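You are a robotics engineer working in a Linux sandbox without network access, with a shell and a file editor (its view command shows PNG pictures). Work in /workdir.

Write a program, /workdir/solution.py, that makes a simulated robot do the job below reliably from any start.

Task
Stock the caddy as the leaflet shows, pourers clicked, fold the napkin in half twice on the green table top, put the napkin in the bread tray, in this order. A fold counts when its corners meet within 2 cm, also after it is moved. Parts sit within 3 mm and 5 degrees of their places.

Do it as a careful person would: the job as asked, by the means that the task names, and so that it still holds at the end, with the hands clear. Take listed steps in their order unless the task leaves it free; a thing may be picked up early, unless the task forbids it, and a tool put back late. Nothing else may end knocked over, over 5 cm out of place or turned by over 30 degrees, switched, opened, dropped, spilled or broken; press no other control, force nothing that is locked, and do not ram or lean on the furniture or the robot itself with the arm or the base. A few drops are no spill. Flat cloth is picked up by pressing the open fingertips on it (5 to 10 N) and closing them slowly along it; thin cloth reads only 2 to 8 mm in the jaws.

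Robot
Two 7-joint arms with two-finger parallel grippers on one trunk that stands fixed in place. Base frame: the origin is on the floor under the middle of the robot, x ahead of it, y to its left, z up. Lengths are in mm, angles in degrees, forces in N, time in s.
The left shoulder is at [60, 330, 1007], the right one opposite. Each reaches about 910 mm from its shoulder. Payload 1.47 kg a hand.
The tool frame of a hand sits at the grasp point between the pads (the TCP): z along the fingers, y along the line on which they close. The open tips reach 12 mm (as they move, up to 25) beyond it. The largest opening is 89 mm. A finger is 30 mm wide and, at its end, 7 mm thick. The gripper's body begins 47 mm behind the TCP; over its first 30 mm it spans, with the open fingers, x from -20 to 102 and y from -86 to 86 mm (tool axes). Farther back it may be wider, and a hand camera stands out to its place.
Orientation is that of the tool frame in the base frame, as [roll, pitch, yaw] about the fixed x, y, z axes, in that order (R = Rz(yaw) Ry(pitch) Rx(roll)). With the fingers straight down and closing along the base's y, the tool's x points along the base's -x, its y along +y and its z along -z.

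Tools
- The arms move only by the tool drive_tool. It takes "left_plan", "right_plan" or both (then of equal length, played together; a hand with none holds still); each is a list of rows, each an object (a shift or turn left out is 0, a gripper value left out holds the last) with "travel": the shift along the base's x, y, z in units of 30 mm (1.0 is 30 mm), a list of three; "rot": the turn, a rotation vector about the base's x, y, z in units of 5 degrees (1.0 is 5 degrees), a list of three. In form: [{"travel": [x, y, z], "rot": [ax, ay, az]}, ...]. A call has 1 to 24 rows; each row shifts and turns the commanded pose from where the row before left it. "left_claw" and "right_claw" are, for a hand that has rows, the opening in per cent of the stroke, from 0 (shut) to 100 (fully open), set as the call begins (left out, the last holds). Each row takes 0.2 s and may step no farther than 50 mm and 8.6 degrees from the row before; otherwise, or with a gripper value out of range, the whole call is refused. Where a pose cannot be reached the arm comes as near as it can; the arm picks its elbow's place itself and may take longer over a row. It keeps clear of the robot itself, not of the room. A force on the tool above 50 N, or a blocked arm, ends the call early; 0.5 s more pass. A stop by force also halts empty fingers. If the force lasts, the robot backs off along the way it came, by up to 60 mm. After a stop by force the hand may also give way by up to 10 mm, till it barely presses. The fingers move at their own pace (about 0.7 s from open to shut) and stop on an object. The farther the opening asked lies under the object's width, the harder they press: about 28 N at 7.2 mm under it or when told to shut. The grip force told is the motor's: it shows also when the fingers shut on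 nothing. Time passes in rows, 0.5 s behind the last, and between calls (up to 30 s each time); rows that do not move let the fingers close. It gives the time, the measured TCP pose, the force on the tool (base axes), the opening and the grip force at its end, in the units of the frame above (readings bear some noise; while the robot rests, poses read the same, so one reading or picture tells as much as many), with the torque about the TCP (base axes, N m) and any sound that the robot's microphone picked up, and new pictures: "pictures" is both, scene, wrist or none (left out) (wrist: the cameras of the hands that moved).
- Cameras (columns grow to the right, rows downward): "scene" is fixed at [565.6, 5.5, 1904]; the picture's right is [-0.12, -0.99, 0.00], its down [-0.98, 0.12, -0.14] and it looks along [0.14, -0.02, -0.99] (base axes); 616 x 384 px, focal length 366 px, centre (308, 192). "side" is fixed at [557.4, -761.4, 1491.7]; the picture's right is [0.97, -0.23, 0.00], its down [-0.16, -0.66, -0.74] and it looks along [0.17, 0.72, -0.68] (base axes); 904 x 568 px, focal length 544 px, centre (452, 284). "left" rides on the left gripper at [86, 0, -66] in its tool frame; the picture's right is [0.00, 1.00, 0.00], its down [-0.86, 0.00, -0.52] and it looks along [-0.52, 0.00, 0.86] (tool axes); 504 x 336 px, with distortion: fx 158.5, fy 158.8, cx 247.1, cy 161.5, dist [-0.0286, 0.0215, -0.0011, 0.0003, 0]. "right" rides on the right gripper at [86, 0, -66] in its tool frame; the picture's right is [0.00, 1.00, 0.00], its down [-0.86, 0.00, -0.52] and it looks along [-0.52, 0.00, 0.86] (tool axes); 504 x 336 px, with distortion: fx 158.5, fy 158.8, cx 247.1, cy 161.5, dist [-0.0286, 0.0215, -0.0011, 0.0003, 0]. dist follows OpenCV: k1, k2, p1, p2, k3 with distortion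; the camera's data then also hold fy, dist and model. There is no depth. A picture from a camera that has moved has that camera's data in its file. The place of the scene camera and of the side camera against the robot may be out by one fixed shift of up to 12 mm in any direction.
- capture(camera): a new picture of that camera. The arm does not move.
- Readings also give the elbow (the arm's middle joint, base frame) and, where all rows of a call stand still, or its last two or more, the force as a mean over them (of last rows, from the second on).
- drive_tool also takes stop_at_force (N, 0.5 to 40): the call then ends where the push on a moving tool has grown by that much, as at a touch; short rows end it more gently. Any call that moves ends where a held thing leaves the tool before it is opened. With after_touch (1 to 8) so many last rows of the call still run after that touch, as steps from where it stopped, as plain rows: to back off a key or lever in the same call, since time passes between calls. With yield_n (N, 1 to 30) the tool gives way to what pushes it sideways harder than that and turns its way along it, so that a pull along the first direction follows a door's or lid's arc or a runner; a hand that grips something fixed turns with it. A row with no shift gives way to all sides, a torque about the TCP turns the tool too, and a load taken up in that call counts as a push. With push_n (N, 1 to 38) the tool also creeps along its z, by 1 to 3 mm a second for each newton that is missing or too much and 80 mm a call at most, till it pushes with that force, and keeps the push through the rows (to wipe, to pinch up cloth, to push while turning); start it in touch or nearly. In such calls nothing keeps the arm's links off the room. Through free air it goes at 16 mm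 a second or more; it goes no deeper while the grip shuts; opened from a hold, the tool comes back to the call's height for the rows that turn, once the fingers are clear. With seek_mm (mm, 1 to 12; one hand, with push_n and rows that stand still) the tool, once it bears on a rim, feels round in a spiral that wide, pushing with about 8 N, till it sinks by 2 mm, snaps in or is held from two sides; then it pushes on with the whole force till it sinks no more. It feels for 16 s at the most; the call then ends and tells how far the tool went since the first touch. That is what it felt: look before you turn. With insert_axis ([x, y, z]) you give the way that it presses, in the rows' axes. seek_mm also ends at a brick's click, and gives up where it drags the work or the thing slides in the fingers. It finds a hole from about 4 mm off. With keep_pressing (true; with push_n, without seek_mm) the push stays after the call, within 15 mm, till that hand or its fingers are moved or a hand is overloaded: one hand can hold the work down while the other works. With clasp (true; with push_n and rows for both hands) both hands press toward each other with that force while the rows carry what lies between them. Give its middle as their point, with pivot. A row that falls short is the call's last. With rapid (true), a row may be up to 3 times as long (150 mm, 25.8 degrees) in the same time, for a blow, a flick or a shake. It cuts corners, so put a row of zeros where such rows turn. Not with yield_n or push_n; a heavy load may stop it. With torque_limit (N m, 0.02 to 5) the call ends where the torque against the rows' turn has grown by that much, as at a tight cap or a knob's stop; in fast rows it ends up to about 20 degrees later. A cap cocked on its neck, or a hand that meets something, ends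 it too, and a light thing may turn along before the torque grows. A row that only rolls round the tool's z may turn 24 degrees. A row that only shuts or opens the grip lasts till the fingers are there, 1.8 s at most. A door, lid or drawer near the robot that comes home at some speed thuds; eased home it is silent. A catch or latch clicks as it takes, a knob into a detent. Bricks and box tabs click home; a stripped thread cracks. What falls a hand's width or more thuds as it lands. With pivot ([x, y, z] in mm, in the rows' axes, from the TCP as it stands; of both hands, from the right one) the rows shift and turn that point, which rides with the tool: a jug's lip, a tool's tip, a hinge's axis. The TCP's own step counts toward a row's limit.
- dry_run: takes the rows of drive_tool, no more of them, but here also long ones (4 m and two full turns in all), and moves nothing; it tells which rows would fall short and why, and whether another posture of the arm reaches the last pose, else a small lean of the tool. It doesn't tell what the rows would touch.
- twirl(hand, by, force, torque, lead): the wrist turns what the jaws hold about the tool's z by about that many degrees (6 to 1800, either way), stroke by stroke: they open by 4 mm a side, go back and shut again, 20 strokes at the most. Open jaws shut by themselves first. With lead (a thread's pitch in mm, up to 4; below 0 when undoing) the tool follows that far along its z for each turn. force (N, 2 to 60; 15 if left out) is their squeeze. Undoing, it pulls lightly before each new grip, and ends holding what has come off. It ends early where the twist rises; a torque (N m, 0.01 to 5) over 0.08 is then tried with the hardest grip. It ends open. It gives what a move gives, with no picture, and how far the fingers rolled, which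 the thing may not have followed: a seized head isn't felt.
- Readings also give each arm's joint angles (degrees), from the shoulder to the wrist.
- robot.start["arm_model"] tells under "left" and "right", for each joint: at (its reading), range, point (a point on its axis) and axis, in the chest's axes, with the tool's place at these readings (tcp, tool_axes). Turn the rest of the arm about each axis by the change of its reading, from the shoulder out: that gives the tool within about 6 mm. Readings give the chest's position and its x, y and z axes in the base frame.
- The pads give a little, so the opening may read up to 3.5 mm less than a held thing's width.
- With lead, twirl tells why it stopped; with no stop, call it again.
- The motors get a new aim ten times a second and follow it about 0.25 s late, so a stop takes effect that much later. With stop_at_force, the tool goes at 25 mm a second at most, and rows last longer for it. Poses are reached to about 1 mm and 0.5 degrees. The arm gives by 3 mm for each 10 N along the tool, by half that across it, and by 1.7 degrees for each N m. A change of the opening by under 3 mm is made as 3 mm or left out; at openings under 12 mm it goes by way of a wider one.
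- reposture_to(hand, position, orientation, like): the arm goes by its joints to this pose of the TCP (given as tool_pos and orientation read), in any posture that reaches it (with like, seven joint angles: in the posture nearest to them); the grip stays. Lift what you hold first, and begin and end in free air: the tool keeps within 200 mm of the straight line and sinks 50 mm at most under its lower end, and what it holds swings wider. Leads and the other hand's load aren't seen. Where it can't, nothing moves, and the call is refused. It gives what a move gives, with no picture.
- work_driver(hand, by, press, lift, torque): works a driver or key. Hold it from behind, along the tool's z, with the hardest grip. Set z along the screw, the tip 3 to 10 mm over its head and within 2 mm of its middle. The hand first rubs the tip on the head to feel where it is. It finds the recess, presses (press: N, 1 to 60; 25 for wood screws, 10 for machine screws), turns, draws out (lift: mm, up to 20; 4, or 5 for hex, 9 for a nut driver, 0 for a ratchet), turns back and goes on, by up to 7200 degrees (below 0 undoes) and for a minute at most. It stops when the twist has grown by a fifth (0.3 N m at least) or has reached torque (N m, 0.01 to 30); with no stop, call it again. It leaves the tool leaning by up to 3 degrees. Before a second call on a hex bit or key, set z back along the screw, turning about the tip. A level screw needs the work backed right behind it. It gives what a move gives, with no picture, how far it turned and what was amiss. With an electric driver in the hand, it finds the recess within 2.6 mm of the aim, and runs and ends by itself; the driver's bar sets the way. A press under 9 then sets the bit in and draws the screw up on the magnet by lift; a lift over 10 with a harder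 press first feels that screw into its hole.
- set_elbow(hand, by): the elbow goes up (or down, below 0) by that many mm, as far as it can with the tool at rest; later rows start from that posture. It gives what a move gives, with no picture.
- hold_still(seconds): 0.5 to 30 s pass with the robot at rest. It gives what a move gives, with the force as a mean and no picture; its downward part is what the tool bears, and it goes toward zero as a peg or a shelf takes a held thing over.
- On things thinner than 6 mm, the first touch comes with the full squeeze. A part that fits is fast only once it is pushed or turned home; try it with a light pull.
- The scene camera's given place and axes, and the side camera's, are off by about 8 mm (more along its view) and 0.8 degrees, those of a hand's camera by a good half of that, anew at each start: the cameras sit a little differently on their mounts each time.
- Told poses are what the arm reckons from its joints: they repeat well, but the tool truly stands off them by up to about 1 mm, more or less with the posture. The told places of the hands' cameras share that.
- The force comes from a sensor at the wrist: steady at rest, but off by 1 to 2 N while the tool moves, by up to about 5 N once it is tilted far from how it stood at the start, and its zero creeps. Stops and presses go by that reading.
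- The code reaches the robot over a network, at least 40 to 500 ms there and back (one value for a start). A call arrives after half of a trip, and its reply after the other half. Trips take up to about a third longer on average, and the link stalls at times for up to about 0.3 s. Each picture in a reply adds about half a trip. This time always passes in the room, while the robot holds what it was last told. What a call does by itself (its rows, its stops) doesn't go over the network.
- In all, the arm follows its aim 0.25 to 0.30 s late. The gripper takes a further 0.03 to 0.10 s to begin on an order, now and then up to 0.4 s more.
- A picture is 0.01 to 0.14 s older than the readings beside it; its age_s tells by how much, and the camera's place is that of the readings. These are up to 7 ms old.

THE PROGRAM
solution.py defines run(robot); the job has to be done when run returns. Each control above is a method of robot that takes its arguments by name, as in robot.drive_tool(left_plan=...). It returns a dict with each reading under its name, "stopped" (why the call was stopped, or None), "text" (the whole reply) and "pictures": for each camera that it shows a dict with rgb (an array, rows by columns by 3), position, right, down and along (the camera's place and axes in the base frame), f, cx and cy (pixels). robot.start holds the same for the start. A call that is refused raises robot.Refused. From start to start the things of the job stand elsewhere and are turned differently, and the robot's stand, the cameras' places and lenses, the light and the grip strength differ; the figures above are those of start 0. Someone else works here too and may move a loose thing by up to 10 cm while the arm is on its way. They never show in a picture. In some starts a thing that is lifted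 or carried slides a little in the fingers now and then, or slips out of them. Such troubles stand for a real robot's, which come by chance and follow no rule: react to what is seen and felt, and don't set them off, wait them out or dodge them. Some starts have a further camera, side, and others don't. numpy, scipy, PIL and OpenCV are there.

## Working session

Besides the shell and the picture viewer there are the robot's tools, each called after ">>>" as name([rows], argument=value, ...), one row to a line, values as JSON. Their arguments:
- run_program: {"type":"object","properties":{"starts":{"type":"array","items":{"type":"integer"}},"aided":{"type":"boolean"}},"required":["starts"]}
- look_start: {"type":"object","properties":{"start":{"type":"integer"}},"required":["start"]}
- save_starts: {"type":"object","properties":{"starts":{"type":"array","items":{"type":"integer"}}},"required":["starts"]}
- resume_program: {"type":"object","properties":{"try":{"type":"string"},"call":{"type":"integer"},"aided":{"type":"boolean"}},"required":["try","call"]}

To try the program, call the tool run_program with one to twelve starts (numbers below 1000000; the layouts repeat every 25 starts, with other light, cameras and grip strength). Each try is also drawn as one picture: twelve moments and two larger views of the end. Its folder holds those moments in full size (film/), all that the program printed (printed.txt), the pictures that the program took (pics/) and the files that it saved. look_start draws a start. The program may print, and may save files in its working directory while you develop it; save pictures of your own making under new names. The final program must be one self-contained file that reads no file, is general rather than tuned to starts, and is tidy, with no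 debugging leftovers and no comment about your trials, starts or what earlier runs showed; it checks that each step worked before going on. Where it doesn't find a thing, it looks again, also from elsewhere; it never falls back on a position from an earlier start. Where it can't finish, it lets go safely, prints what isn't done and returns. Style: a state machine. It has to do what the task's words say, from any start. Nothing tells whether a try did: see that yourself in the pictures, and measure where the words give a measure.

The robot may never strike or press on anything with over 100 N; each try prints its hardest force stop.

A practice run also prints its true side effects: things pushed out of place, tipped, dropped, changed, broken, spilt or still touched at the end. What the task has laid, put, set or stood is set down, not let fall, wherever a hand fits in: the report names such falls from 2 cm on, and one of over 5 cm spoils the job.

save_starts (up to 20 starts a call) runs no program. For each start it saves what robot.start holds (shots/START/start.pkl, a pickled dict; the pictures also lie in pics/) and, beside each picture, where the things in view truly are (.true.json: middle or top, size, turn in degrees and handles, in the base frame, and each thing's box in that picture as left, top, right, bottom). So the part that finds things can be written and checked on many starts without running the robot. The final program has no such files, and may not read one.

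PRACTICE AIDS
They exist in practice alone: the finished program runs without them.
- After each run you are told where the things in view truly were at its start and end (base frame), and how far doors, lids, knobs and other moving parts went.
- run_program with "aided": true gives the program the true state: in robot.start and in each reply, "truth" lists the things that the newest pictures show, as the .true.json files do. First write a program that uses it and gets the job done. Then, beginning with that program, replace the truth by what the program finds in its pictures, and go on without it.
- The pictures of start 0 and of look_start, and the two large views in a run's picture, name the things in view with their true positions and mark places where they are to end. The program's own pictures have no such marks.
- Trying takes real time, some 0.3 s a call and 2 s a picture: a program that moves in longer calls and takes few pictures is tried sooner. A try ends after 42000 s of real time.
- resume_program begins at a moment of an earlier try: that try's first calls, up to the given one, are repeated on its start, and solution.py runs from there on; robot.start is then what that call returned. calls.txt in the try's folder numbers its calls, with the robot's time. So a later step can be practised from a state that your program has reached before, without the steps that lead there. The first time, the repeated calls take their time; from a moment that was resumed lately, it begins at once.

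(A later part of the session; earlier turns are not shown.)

```bash
cd /workdir; ls; wc -l src/*.py; cat dev/build.sh; cat src/h_napkin.py
```

```text
dev
pics
runs
shots
solution.py
src
start0
view
  101 src/a_geometry.py
  118 src/b_things.py
  417 src/c_vision.py
  156 src/d_arms.py
  111 src/e_plan.py
  338 src/f_caddy.py
  104 src/g_cloth.py
  310 src/h_napkin.py
   25 src/i_run.py
 1680 total
#!/bin/bash
cd /workdir; cat src/[a-z]_*.py "$@" > solution.py; python3 -m pyflakes solution.py 2>/dev/null; python3 -c "import ast;ast.parse(open('solution.py').read())"; wc -l solution.py
# ---------------------------------------------------------------- the napkin's states

SIDES = {"left": 1, "right": -1}
INSET = 17.0               # of the fingers' middle from the cloth's side
SCOOP_TILT = 42.0
FOUR_LAYERS = 2.95         # the least that they read in the jaws
BUNCHED = 7.5              # a greater reading tells of a crumple between the pads
# For no, one and two folds: how far the cloth is to hang over the table's edge, and for each hand
# how far it leans outwards and the posture from which it takes the cloth.
OVERHANGS = (18.0, 22.0, 23.0)
OUTWARDS, INWARDS = [5, 5, 8, 152, 150, 25, -52], [107, 38, -57, 151, 20, -17, 133]
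HOLDS = ({"left": (18, OUTWARDS), "right": (0, INWARDS)},
         {"left": (27, OUTWARDS), "right": (18, [62, 30, -12, 145, 24, -37, 113])},
         {"left": (0, INWARDS)})
# For each fold, the fingertips' way to the far edge as x, z and tilt, in three stretches.
ARCS = ((((-160, 140, 5), (-100, 102, 0), (-66, 68, 0)), ((-45, 42, 0),), ((-25, 18, 0),)),
        (((-150, 145, 5), (-100, 125, 0), (-65, 83, 0)), ((-45, 47, 0),), ((-22, 28, 0),)))
LEADS = ({"left": 0, "right": 8}, {"left": 0, "right": 0})     # how far each hand runs ahead on that way
CARRY_INSET = 56.0         # of the hand that carries the folded napkin, from its own corners
SMOOTHING = 18.0           # the last stroke in the tray, which rolls out a drooping corner


class Folding:
    """The states that fold the napkin and lay it in the tray. Each returns the next one.

    The cloth is slid a little over the table's near edge and taken there by its faces.
    """

    def __init__(self, arms, stocking):
        self.arms, self.stocking = arms, stocking
        self.folds = 0
        self.tries = Counter()
        self.edge = self.tray = self.cloth = self.side = self.lane = self.holds = self.far = None

    @property
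    def table(self):
        return self.edge.p[2]

    @property
    def hands(self):
        return list(HOLDS[self.folds])

    @property
    def overhang(self):
        """After a failed grip the cloth is put out farther or less far."""
        return OVERHANGS[self.folds] + (0, 5, -4, 0, 0)[self.tries["take the napkin", self.folds]]

    @property
    def span(self):
        return np.linalg.norm(self.holds["left"] - self.holds["right"])

    def attempt(self, what, most):
        self.tries[what, self.folds] += 1
        if self.tries[what, self.folds] > most:
            raise Trouble(f"could not {what}")

    def tips_at(self, hand, place, tilt=0.0, lean=None, frame=None):
        """The tool's pose with its shut tips at that place, from the table's edge, and its camera outwards."""
        lean = HOLDS[self.folds][hand][0] if lean is None else lean
        R = spin("y", -tilt) @ spin("x", -SIDES[hand] * lean) @ facing(90 * SIDES[hand], 0)
        return (frame or self.edge) @ Pose(place - R[:, 2] * tip_reach(0), R)

    def look_down(self, place, height):
        """The left camera's view from over the place, with the right hand out of the way."""
        arms, there = self.arms, camera_at(vec(place[:2], self.stocking.table + height))
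        for hand in SIDES:
            if arms.pose(hand).p[2] < self.stocking.table + 200:
                arms.move(hand, arms.pose(hand).at_height(self.stocking.table + 220))
        if np.linalg.norm(arms.pose("right").p - rest_pose("right").p) > 20:
            arms.move("right", arms.pose("right").at_height(1020), rest_pose("right"))
        if arms.wound_up("left") or np.linalg.norm(turn_between(arms.pose("left").R, there.R)) > 45:
            arms.reposture("left", Pose(vec(520, 220, 1020), there.R))
        return arms.look("left", there, gap=STROKE)

    def look_at_tray(self):
        spots = [self.tray.p[:2] - (100, 0)] if self.tray else []
        for spot in spots + [(600, 450), (650, 300), (650, 600)]:
            self.tray = find_tray(self.look_down(spot, 340), self.table)
            if self.tray:
                return
        raise Trouble("could not find the bread tray")

    def undone(self):
        return ["the first fold", "the second fold", "laying the napkin in the tray"][self.folds:]

    def begin(self):
        self.attempt("find the table's edge", 3)
        aside = (self.tries.total() - 1) * vec(15, -60)
        self.edge = find_table_edge(self.look_down((550, 100) + aside, 380), self.stocking.table)
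        if self.edge is None:
            return self.begin
        self.look_at_tray()
        tray = self.tray.apply(np.column_stack([CORNERS, np.zeros(4)]) * TRAY_SIZE / 2)
        caddy = self.edge.local(caddy_skin(self.stocking.caddy))[:, 1].max()
        self.lane = min(caddy + 222, (caddy + self.edge.local(tray)[:, 1].min()) / 2)
        return self.measure

    def measure(self):
        """Takes the napkin's outline anew, and checks that it is folded as it should be by now."""
        self.attempt("find the napkin as it should lie", 3)
        aside = (self.tries["find the napkin as it should lie", self.folds] - 1) * vec(40, -50, 0)
        view = self.look_down(self.edge.apply(vec(60, self.lane, 0) + aside), (380, 330, 280)[self.folds])
        cloth = find_cloth(view, self.edge, self.table + 1 + 2 * self.folds, self.edge.yaw + (0, 90, 0)[self.folds])
        if cloth is None:
            return self.measure
        self.side = self.side or cloth.size.mean()
        if np.abs(cloth.size - self.side * vec(((1, 1), (1, 0.48), (0.48, 0.48))[self.folds])).max() > 25:
            return self.measure
        self.cloth = cloth
        return self.slide if self.folds == 0 else self.turn

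    def ends(self):
        """The left and the right corner of the side that is to be taken, in the cloth's axes."""
        return self.cloth.corners[[1, 3] if self.folds == 2 else [0, 1]]

    def grips(self):
        """Where each hand is to take the cloth, in the cloth's axes."""
        left, right = self.ends()
        if self.folds == 2:
            return {"left": right + CARRY_INSET * unit(left - right)}
        inset = INSET * unit(right - left)
        return {"left": left + inset, "right": right - inset}

    def goal(self):
        """The cloth's pose at which it hangs evenly over the table's edge."""
        left, right = self.ends()
        pose = standing(np.zeros(3), 90 - bearing(left - right))
        return self.edge @ pose.shifted(vec(-self.overhang - pose.apply(left)[0], self.lane, self.cloth.pose.p[2] - self.table))

    def shove(self, starts, force):
        """Presses the fingertips on the cloth, and moves it to its goal."""
        arms, cloth, goal = self.arms, self.cloth, self.goal()
        press = {"push_n": force, "insert_axis": [0, 0, -1]}
        arms.move_both({hand: [pose.shifted(30 * UP), pose.shifted(3 * UP)] for hand, pose in starts.items()}, step=25)
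        for _ in range(4):
            if min(arms.force(hand)[2] for hand in starts) < force / 2:
                arms.stay(*starts, rows=2, **press)
        turn = wrap(goal.yaw - cloth.pose.yaw)
        stages = [standing(cloth.pose.p + share * (goal.p - cloth.pose.p), cloth.pose.yaw + share * turn)
                  for share in np.linspace(0, 1, 2 + int(abs(turn) / 7.5))[1:]]
        arms.move_both({hand: [stage @ cloth.pose.inverse() @ arms.pose(hand) for stage in stages] for hand in starts},
                       step=15, **press)
        arms.move_both({hand: [arms.pose(hand).shifted(40 * UP)] for hand in starts}, step=20)
        cloth.pose = goal
        return self.follow

    def slide(self):
        """Draws the open napkin to the table's edge by its near corners."""
        self.attempt("slide the napkin to the table's edge", 8)
        starts = {}
        for hand, grip in self.grips().items():
            place = self.edge.local(self.cloth.pose.apply(grip + (32, -SIDES[hand] * 12, 0)))
            starts[hand] = self.tips_at(hand, np.maximum(place, (12, -np.inf, 0)), lean=0)
        self.arms.move_both({hand: [pose.shifted(200 * UP)] for hand, pose in starts.items()}, gap=0)
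        return self.shove(starts, 5)

    def turn(self):
        """Turns the folded napkin and brings it to the table's edge, with the open left hand on its middle."""
        self.attempt("turn the napkin", 8)
        turn = wrap(self.goal().yaw - self.cloth.pose.yaw)
        heading = self.cloth.pose.yaw + wrap(-turn / 2 - self.cloth.pose.yaw, 45 if self.folds == 2 else 90)
        if self.folds == 1 and abs(turn) > 45:
            heading = self.cloth.pose.yaw - 90
        start = Pose(self.cloth.pose.p + tip_reach(STROKE) * UP, facing(heading, 0))
        self.arms.move("left", start.shifted(120 * UP), gap=STROKE)
        return self.shove({"left": start}, 7)

    def follow(self):
        """Looks where the napkin has come to lie."""
        view = self.look_down(self.edge.apply(vec(40, self.lane, 0)), (350, 330, 250)[self.folds])
        pose = follow_cloth(view, self.edge, self.cloth)
        if pose is None:
            return self.measure
        self.cloth.pose, goal = pose, self.goal()
        misses = [self.edge.local(pose.apply(grip)) - self.edge.local(goal.apply(grip)) for grip in self.grips().values()]
        if np.abs(misses)[:, 0].max() > 3.5 or np.abs(misses)[:, 1].max() > 15 or abs(wrap(pose.yaw - goal.yaw)) > 8:
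            return self.slide if self.folds == 0 else self.turn
        if self.folds == 2:
            self.look_at_tray()
        return self.take

    def reach_each(self, *legs, **options):
        """Moves the holding hands; a leg is a function of the hand that gives the place of its tips and its tilt."""
        return self.arms.move_both({hand: [self.tips_at(hand, *leg(hand)) for leg in legs] for hand in self.hands},
                                   **options)

    def over_edge(self, x, z, tilt=SCOOP_TILT):
        return lambda hand: (vec(x, self.holds[hand][1], z), tilt)

    def take(self):
        """Shuts the jaws on the overhanging cloth, the lower finger passing close by the table's edge."""
        arms = self.arms
        self.attempt("take the napkin", 4)
        self.holds = {hand: self.edge.local(self.cloth.pose.apply(grip)) for hand, grip in self.grips().items()}
        for hand in self.hands:
            arms.reposture(hand, self.tips_at(hand, *self.over_edge(-30, 130)(hand)), HOLDS[self.folds][hand][1])

        def bite(hand):
            back = 2.5 + PAD_WIDTH / 2 * math.sin(math.radians(HOLDS[self.folds][hand][0]))
            return vec(-0.7 * back - 1, self.holds[hand][1], 0.7 * back), SCOOP_TILT

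        self.reach_each(self.over_edge(-32, 40), self.over_edge(-32, -3), bite, step=25, gap=(45, 50, 60)[self.folds])
        arms.stay(*self.hands, gap=0)
        for _ in range(2):
            bunched = [hand for hand in self.hands if arms.gap(hand) > BUNCHED]
            if bunched:
                arms.stay(*bunched, gap=32)
                arms.stay(*bunched, gap=0)
        taken = self.holding()
        if taken and self.folds == 2:
            self.reach_each(self.over_edge(-6, 25), step=12)
            taken = arms.gap("left") > FOUR_LAYERS or self.tries["take the napkin", 2] > 2
            if not taken:
                self.reach_each(bite, step=12)
        if not taken:
            arms.stay(*self.hands, gap=45)
            self.reach_each(self.over_edge(-35, 0), self.over_edge(-35, 100), step=25)
            return self.follow
        return self.raise_flap if self.folds < 2 else self.carry

    def holding(self):
        return min(self.arms.gap(hand) for hand in self.hands) > 0.15

    def sight_corners(self, reach):
        """Each hand's camera looks where the far corner on its side lies."""
        for hand in self.hands:
            view = self.arms.look(hand)
            found = find_corner(view, self.edge @ Pose(self.far[hand]), (1, SIDES[hand]), reach)
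            if found is not None:
                self.far[hand] = self.edge.local(found)

    def raise_flap(self):
        """Lifts the near edge, and draws the napkin nearer, so that both hands can reach its far edge."""
        self.reach_each(self.over_edge(-5, 30), self.over_edge(-52, 92, 28), self.over_edge(25, 140, 12), step=22)
        self.far = {hand: vec(self.side - 109, self.edge.local(self.cloth.pose.apply(corner))[1], 1 + self.folds)
                    for hand, corner in zip(SIDES, self.cloth.corners[2:])}
        return self.lay_flap if self.holding() else self.lost

    def flap_frame(self):
        """On the far edge, midway between where the two hands are to lay it; the napkin's own corners come first."""
        left, right = self.far["left"], self.far["right"]
        across = unit(left - right)
        middle = right + across * (INSET + self.span / 2) if self.folds else (left + right) / 2
        return self.edge @ standing(vec(middle[:2], 0), bearing(across) - 90)

    def swing(self, legs, step):
        """Moves both hands, with the cloth slack between them; a leg gives x and z at the far edge, and the tilt."""
        frame, lean, lead = self.flap_frame(), None if self.folds else 0, LEADS[self.folds]
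        self.arms.move_both({hand: [self.tips_at(hand, vec(x + lead[hand], side * (self.span / 2 - 1), z), tilt, lean, frame)
                                    for x, z, tilt in legs] for hand, side in SIDES.items()}, step=step)

    def lay_flap(self):
        """Lays the flap over; the lower layer may creep meanwhile, so it is sighted again before each stretch."""
        for legs, reach in zip(ARCS[self.folds], (35, 20, 14)):
            self.sight_corners(reach)
            self.swing(legs, 18)
            if not self.holding():
                return self.lost
        self.arms.look("left")
        self.arms.stay(*self.hands, gap=16)
        x, z, _ = legs[-1]
        self.swing([(x + 40, z, 9), (x + 40, 60, 9), (x - 120, 220, 0)], 25)
        self.folds += 1
        return self.measure

    def lost(self):
        print("The napkin has left the jaws.")
        self.let_go()
        return self.measure

    def let_go(self):
        self.arms.stay(*SIDES, gap=30)

    def carry(self):
        """Lifts the folded napkin by one side, and lays it into the tray, its free side first."""
        arms, grip = self.arms, self.edge.R.T @ self.goal().R @ self.grips()["left"]
        half, aside = -grip[0], grip[1]
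        depth = -self.holds["left"][0] - 3
        length = 2 * half - depth + max(abs(aside) - 20, 0) / 2
        frame = standing(self.tray.p, wrap(self.tray.yaw + 15, 90) - 15)
        self.reach_each(self.over_edge(-3, 45), self.over_edge(45, 140, 35), self.over_edge(100, length + 60, 28), step=22)

        def at(x, y, z):
            return self.tips_at("left", vec(x, y, z), 28, frame=frame)

        first, last = vec(half + 16, -20), vec(depth - half + 6, aside)
        arms.move("left", at(*first, length + 55), step=25)
        arms.look("left")
        if not self.holding():
            return self.lost
        back = last - SMOOTHING * vec(1, 0.4)
        way = [at(*(first + share * (back - first)), height * length)
               for share, height in ((0, 1.04), (0.34, 0.9), (0.66, 0.66), (0.87, 0.34))]
        arms.move("left", *way, at(*back, 12), step=15)
        arms.look("left")
        arms.move("left", at(*last, 12), step=8)
        arms.look("left")
        arms.stay("left", gap=20)
        here = arms.pose("left")
        arms.move("left", here.shifted(-45 * here.R[:, 2]), here.shifted(-45 * here.R[:, 2] + 100 * UP), step=15)
        return self.check

    def check(self):
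        view = self.look_down(self.tray.p - vec(90, 0, 0), 300)
        cloth = find_cloth(view, self.edge, self.tray.p[2] + 4, self.tray.yaw)
        if cloth is None or np.abs(self.tray.local(cloth.pose.apply(cloth.outline))[:, :2]).max() > TRAY_SIZE / 2:
            raise Trouble("the napkin does not lie in the tray")
        return None
```

```bash
cd /workdir; cat src/a_geometry.py src/b_things.py src/d_arms.py src/i_run.py
```

```text
"""Stocks the cruet caddy, folds the napkin twice and lays it in the bread tray.

Lengths are in mm, angles in degrees, forces in N, all in the robot's base frame.
Everything is found with the two hand cameras, which are first calibrated on the caddy.
"""
import itertools
import math
from collections import Counter
from dataclasses import dataclass
from functools import cached_property

import cv2
import numpy as np
from scipy.ndimage import map_coordinates
from scipy.optimize import least_squares
from scipy.spatial.transform import Rotation


class Trouble(Exception):
    """A step that could not be done."""


# ---------------------------------------------------------------- geometry

UP = np.array([0.0, 0.0, 1.0])


def vec(*values):
    return np.hstack(values).astype(float)


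def unit(v):
    return v / np.maximum(np.linalg.norm(v, axis=-1, keepdims=True), 1e-12)


def spin(axis, degrees):
    return Rotation.from_euler(axis, degrees, degrees=True).as_matrix()


def towards(heading):
    return spin("z", heading)[:, 0]


def bearing(v):
    return math.degrees(math.atan2(v[1], v[0]))


def wrap(angle, period=360.0):
    return (angle + period / 2) % period - period / 2


def turn_between(a, b):
    """The rotation vector that takes the orientation a to b."""
    return Rotation.from_matrix(b @ a.T).as_rotvec(degrees=True)


def circle(count):
    angles = np.linspace(0, 2 * np.pi, count, endpoint=False)
    return np.column_stack([np.cos(angles), np.sin(angles), np.zeros(count)])


class Pose:
    def __init__(self, p, R=None):
        self.p = np.array(p, float)
        self.R = np.eye(3) if R is None else R

    def __matmul__(self, other):
        return Pose(self.apply(other.p), self.R @ other.R)

    def inverse(self):
        return Pose(-self.p @ self.R, self.R.T)

    def apply(self, points):
        return np.asarray(points, float) @ self.R.T + self.p

    def local(self, points):
        return (np.asarray(points, float) - self.p) @ self.R

    def shifted(self, by):
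        return Pose(self.p + by, self.R)

    def at_height(self, z):
        return Pose(vec(self.p[:2], z), self.R)

    def blend(self, other, share):
        part = Rotation.from_rotvec(share * turn_between(self.R, other.R), degrees=True)
        return Pose(self.p + share * (other.p - self.p), part.as_matrix() @ self.R)

    @property
    def yaw(self):
        return bearing(self.R[:, 0])

    @property
    def lean(self):
        return math.degrees(math.acos(np.clip(self.R[2, 2], -1, 1)))


def standing(p, yaw=0.0):
    return Pose(p, spin("z", yaw))


# ---------------------------------------------------------------- the things

@dataclass(frozen=True)
class Shape:
    """A part with its foot at the origin and its axis along z."""
    pieces: tuple          # convex turned pieces, each a run of (radius, z)
    width: float = 0.0     # across the jaws
    grip_low: float = 0.0  # the lowest point of the pads, above the foot
    plate: tuple = ()      # half thickness, half width, lower z, upper z

    @property
    def height(self):
        return self.plate[3] if self.plate else self.pieces[-1][-1][1]

    @property
    def radius(self):
        return self.width / 2 if self.plate else max(r for piece in self.pieces for r, _ in piece)

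    def hulls(self):
        """The corners of each convex piece."""
        hulls = [np.vstack([r * circle(40) + z * UP for r, z in piece]) for piece in self.pieces]
        if self.plate:
            x, y, low, high = self.plate
            hulls.append(np.array(list(itertools.product((-x, x), (-y, y), (low, high))), float))
        return hulls

    def skin(self, spacing=7.0):
        """Points spread over the surface."""
        def span(low, high):
            return np.linspace(low, high, 2 + int((high - low) / spacing))

        points = [list(itertools.product(span(-x, x), span(-y, y), span(low, high)))
                  for x, y, low, high in [self.plate] * bool(self.plate)]
        for piece in self.pieces:
            radii, heights = zip(*piece)
            rings = [(np.interp(z, heights, radii), z) for z in span(heights[0], heights[-1])]
            rings += [(r, heights[-1]) for r in span(0, radii[-1])[:-1]]
            points += [r * circle(4 + int(2 * np.pi * r / spacing)) + z * UP for r, z in rings]
        return np.vstack(points)


BOTTLE = Shape((((22.5, 0), (22.5, 62), (21, 68), (17.5, 75), (12, 81), (7.5, 84)),
                ((7.5, 84), (7.5, 100))), 45, 22)
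SHAKER = Shape((((17, 0), (18, 2), (18, 44), (15, 54), (15, 62), (11, 65)),), 36, 18.5)
SHAPES = {
    "number stand": Shape((((17, 0), (17, 14), (9, 20)), ((6, 20), (6, 120))), 12, 58),
    "table number": Shape((((10.5, 0), (10.5, 18)),), 44, 20, plate=(6.9, 21.8, 18, 58)),
    "oil bottle": BOTTLE,
    "vinegar bottle": BOTTLE,
    "pourer": Shape((((12, 0), (12, 15)), ((4.5, 15), (2.8, 40))), 24, 2),
    "toothpick pot": Shape((((15, 0), (15, 36)), ((8, 36), (8, 55))), 30, 18),
    "toothpick cover": Shape((((18, 0), (18, 33)),), 36, 6),
    "salt shaker": SHAKER,
    "pepper shaker": SHAKER,
}

CADDY_SIZE = vec(124, 190, 22)
WELL_DEPTH = 14.0
WELLS = {                  # x away from the lettered side, y, radius
    "back left": (28, 60, 23.3), "back middle": (28, 0, 17.8), "back right": (28, -60, 23.3),
    "front left": (-33, 60, 18.8), "front middle": (-33, 0, 15.8), "front right": (-33, -60, 18.8),
}


@dataclass(frozen=True)
class Step:
    kind: str
    well: str
    onto: str = ""         # the part in that well that takes this one
    depth: float = WELL_DEPTH
    clicks: bool = False


LEAFLET = (
    Step("number stand", "back middle"),
    Step("table number", "back middle", "number stand", 18),
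    Step("oil bottle", "back left"),
    Step("vinegar bottle", "back right"),
    Step("pourer", "back left", "oil bottle", 10, clicks=True),
    Step("pourer", "back right", "vinegar bottle", 10, clicks=True),
    Step("toothpick pot", "front middle"),
    Step("toothpick cover", "front middle", "toothpick pot", 27),
    Step("salt shaker", "front left"),
    Step("pepper shaker", "front right"),
)


@dataclass(eq=False)
class Part:
    kind: str
    pose: Pose
    seated: bool = False

    @property
    def shape(self):
        return SHAPES[self.kind]

    @property
    def top(self):
        return self.pose.apply(self.shape.height * UP)

    def hulls(self):
        return [self.pose.apply(hull) for hull in self.shape.hulls()]

    def skin(self):
        return self.pose.apply(self.shape.skin())


def over_caddy(caddy, part):
    return (np.abs(caddy.local(part.pose.p)[:2]) < CADDY_SIZE[:2] / 2).all()


def caddy_skin(caddy):
    """Points on the top of the caddy, whose pose is the middle of that top."""
    x, y = CADDY_SIZE[:2] / 2
    return caddy.apply(list(itertools.product(np.linspace(-x, x, 14), np.linspace(-y, y, 20), (0,))))


# ---------------------------------------------------------------- the arms

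STROKE = 89.0
PAD_WIDTH, PAD_LENGTH = 30.0, 37.0
CAMERA_IN_TOOL = vec(86, 0, -66)
LEVEL_TILT = 31.0          # the tilt at which a hand camera looks straight down
SHOULDERS = {"left": vec(60, 330, 1007), "right": vec(60, -330, 1007)}
WRIST_BACK, WRIST_OFFSET, ARM_LENGTH = 300.0, 76.0, 625.0
EASY_POSTURE = [0, -5, 0, 105, 0, 75, 0]
GIVE = 1.0                 # how far the aim lies beyond the tool, in mm for each N that it pushes with
SPLAY = 0.13               # the share of that by which the tool creeps outwards under a downward push


def facing(heading, tilt):
    """Fingers down, their tips and the camera swung towards the heading."""
    return spin("z", heading) @ spin("y", -tilt) @ np.diag([1.0, -1.0, -1.0])


def tip_reach(gap):
    """How far the fingertips stand beyond the TCP; they swing on 55 mm links."""
    return math.sqrt(55.0 ** 2 - (gap / 2 - 9) ** 2) - 30.3


def camera_at(place, heading=0.0, tilt=LEVEL_TILT):
    R = facing(heading, tilt)
    return Pose(place - R @ CAMERA_IN_TOOL, R)


def rest_pose(hand):
    return Pose(vec(480, SHOULDERS[hand][1], 1080), facing(0, 0))


def hand_boxes(gap):
    """The hand as boxes in the tool frame: their middles and half sizes."""
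    tip, face = tip_reach(gap), gap / 2
    boxes = [(-22, 22, -45, 45, -75, -47), (-38, 38, -52, 52, -210, -75), (-58, -36, -20, 20, -138, -88),
             (70, 108, -15, 15, -98, -58), (35, 85, -8, 8, -140, -80)]
    for inner, outer, back, front in ((face, face + 7, tip - 12, tip), (face, face + 11, tip - 38, tip - 12),
                                      (face, face + 19, tip - 47, tip - 38), (face, face + 33, tip - 61, tip - 47),
                                      (20, max(face + 41, 55), -100, tip - 61)):
        boxes += [(-15, 15, inner, outer, back, front), (-15, 15, -outer, -inner, back, front)]
    boxes = np.array(boxes, float).reshape(-1, 3, 2)
    return boxes.mean(2), np.ptp(boxes, axis=2) / 2


class Arms:
    """Moves the hands along straight legs, always from their measured poses."""

    def __init__(self, robot):
        self.robot = robot
        self.reply = robot.start
        self.mounts = {hand: np.zeros(6) for hand in SHOULDERS}
        self.clicked = False

    def pose(self, hand):
        return Pose(self.reply[hand + "_tool_pos"], spin("xyz", self.reply[hand + "_orientation"]))

    def gap(self, hand):
        return self.reply[hand + "_finger_gap"]

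    def force(self, hand):
        return np.array(self.reply[hand + "_ft_force"], float)

    def rows(self, ways, step, turn):
        rows = {hand: [] for hand in ways}
        here = {hand: self.pose(hand) for hand in ways}
        for poses in zip(*ways.values()):
            legs = {hand: (to.p - here[hand].p, turn_between(here[hand].R, to.R))
                    for hand, to in zip(ways, poses)}
            count = max(1, *(math.ceil(max(np.linalg.norm(shift) / step, np.linalg.norm(rot) / turn))
                             for shift, rot in legs.values()))
            for hand, (shift, rot) in legs.items():
                rows[hand] += [{"travel": (shift / count / 30).tolist(), "rot": (rot / count / 5).tolist()}] * count
            here = dict(zip(ways, poses))
        return rows

    def drive(self, rows, gap=None, **options):
        claws = {} if gap is None else {hand + "_claw": float(np.clip(100 * gap / STROKE, 0, 100)) for hand in rows}
        for first in range(0, len(next(iter(rows.values()))), 24):
            plans = {hand + "_plan": plan[first:first + 24] for hand, plan in rows.items()}
            self.reply = self.robot.drive_tool(**plans, **claws, **options)
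            self.clicked |= any(sound in str(self.reply.get("heard")) for sound in ("snap", "click"))
            if self.reply["stopped"]:
                break
        return self.reply["stopped"]

    def move_both(self, ways, step=45.0, turn=8.0, **options):
        """Gives the reason for which the move was stopped, or None."""
        return self.drive(self.rows(ways, step, turn), **options)

    def move(self, hand, *poses, **options):
        return self.move_both({hand: poses}, **options)

    def shift(self, hand, by, **options):
        return self.move(hand, self.pose(hand).shifted(by), **options)

    def stay(self, *hands, rows=1, **options):
        return self.drive({hand: [{"travel": [0, 0, 0]}] * rows for hand in hands}, **options)

    def reached(self, hand, pose, within=4.0):
        return np.linalg.norm(pose.p - self.pose(hand).p) < within

    def settle(self, hand, pose):
        """Takes up what the last move left over."""
        for _ in range(2):
            if self.reached(hand, pose, 0.3) and np.linalg.norm(turn_between(self.pose(hand).R, pose.R)) < 0.3:
                break
            self.move(hand, pose)

    def downwards(self, hand):
        """The way to push so that the tool presses straight down."""
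        return unit(-UP - SPLAY * towards(bearing(self.pose(hand).p - SHOULDERS[hand])))

    def ease(self, hand, rise=0.0):
        """Takes the push off what the tool bears on, and rises by that much."""
        self.shift(hand, rise * UP - max(0.0, self.force(hand)[2] - 1) * GIVE * self.downwards(hand), step=10)

    def can_reach(self, hand, *poses):
        reply = self.robot.dry_run(**{hand + "_plan": self.rows({hand: poses}, 2000, 360)[hand]})
        return "fall short" not in reply["text"]

    def look(self, hand, *poses, **options):
        """A picture from the last of the poses, taken at rest."""
        rows = self.rows({hand: poses}, 45.0, 8.0)[hand]
        if self.drive({hand: rows + [{"travel": [0, 0, 0]}]}, **options):
            self.stay(hand)
        picture = self.robot.capture(camera=hand)["pictures"][hand]
        return View(picture, self.mounts[hand], self.pose(hand), self.gap(hand))

    def wound_up(self, hand):
        """Whether the arm has drifted from its easy posture, so that its joints may run to their ends."""
        angles = self.reply[hand + "_joint angles"]
        return (np.abs(angles[::2]) > (35, 35, 120, 120)).any() or angles[1] < -30 or angles[5] < -10

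    def reposture(self, hand, pose=None, like=EASY_POSTURE):
        """Goes by the joints. Where that way is refused, the elbow first comes half way round, higher up."""
        def go(to, angles):
            try:
                self.reply = self.robot.reposture_to(
                    hand=hand, position=to.p.tolist(), like=list(angles),
                    orientation=Rotation.from_matrix(to.R).as_euler("xyz", degrees=True).tolist())
            except self.robot.Refused:
                return False
            return True

        pose = pose or rest_pose(hand)
        for tries in range(4):
            if go(pose, like):
                return
            now = np.array(self.reply[hand + "_joint angles"], float)
            halfway = (now + (np.array(like) - now) * vec([0.5] * 6, 0)).tolist()
            if not go(self.pose(hand).shifted(30 * UP), halfway) or tries > 1:
                self.move(hand, self.pose(hand).blend(rest_pose(hand), 0.5))
        raise Trouble(f"could not bring the {hand} arm into posture")


# ---------------------------------------------------------------- the job

def park(arms):
    """Takes both hands straight up, clear of everything."""
    for hand in SHOULDERS:
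        here = arms.pose(hand)
        if here.p[2] < rest_pose(hand).p[2] - 120:
            arms.move(hand, here.at_height(rest_pose(hand).p[2] - 60))


def run(robot):
    arms = Arms(robot)
    stocking = Stocking(arms)
    jobs = [stocking, Folding(arms, stocking)]
    try:
        while jobs:
            state = jobs[0].begin
            while state:
                state = state()
            jobs.pop(0)
        print("The caddy is stocked, and the napkin lies folded in the bread tray.")
    except (Trouble, robot.Refused) as trouble:
        print(f"Stopped: {trouble}. Not done:", ", ".join(item for job in jobs for item in job.undone()))
        jobs[0].let_go()
    park(arms)
```

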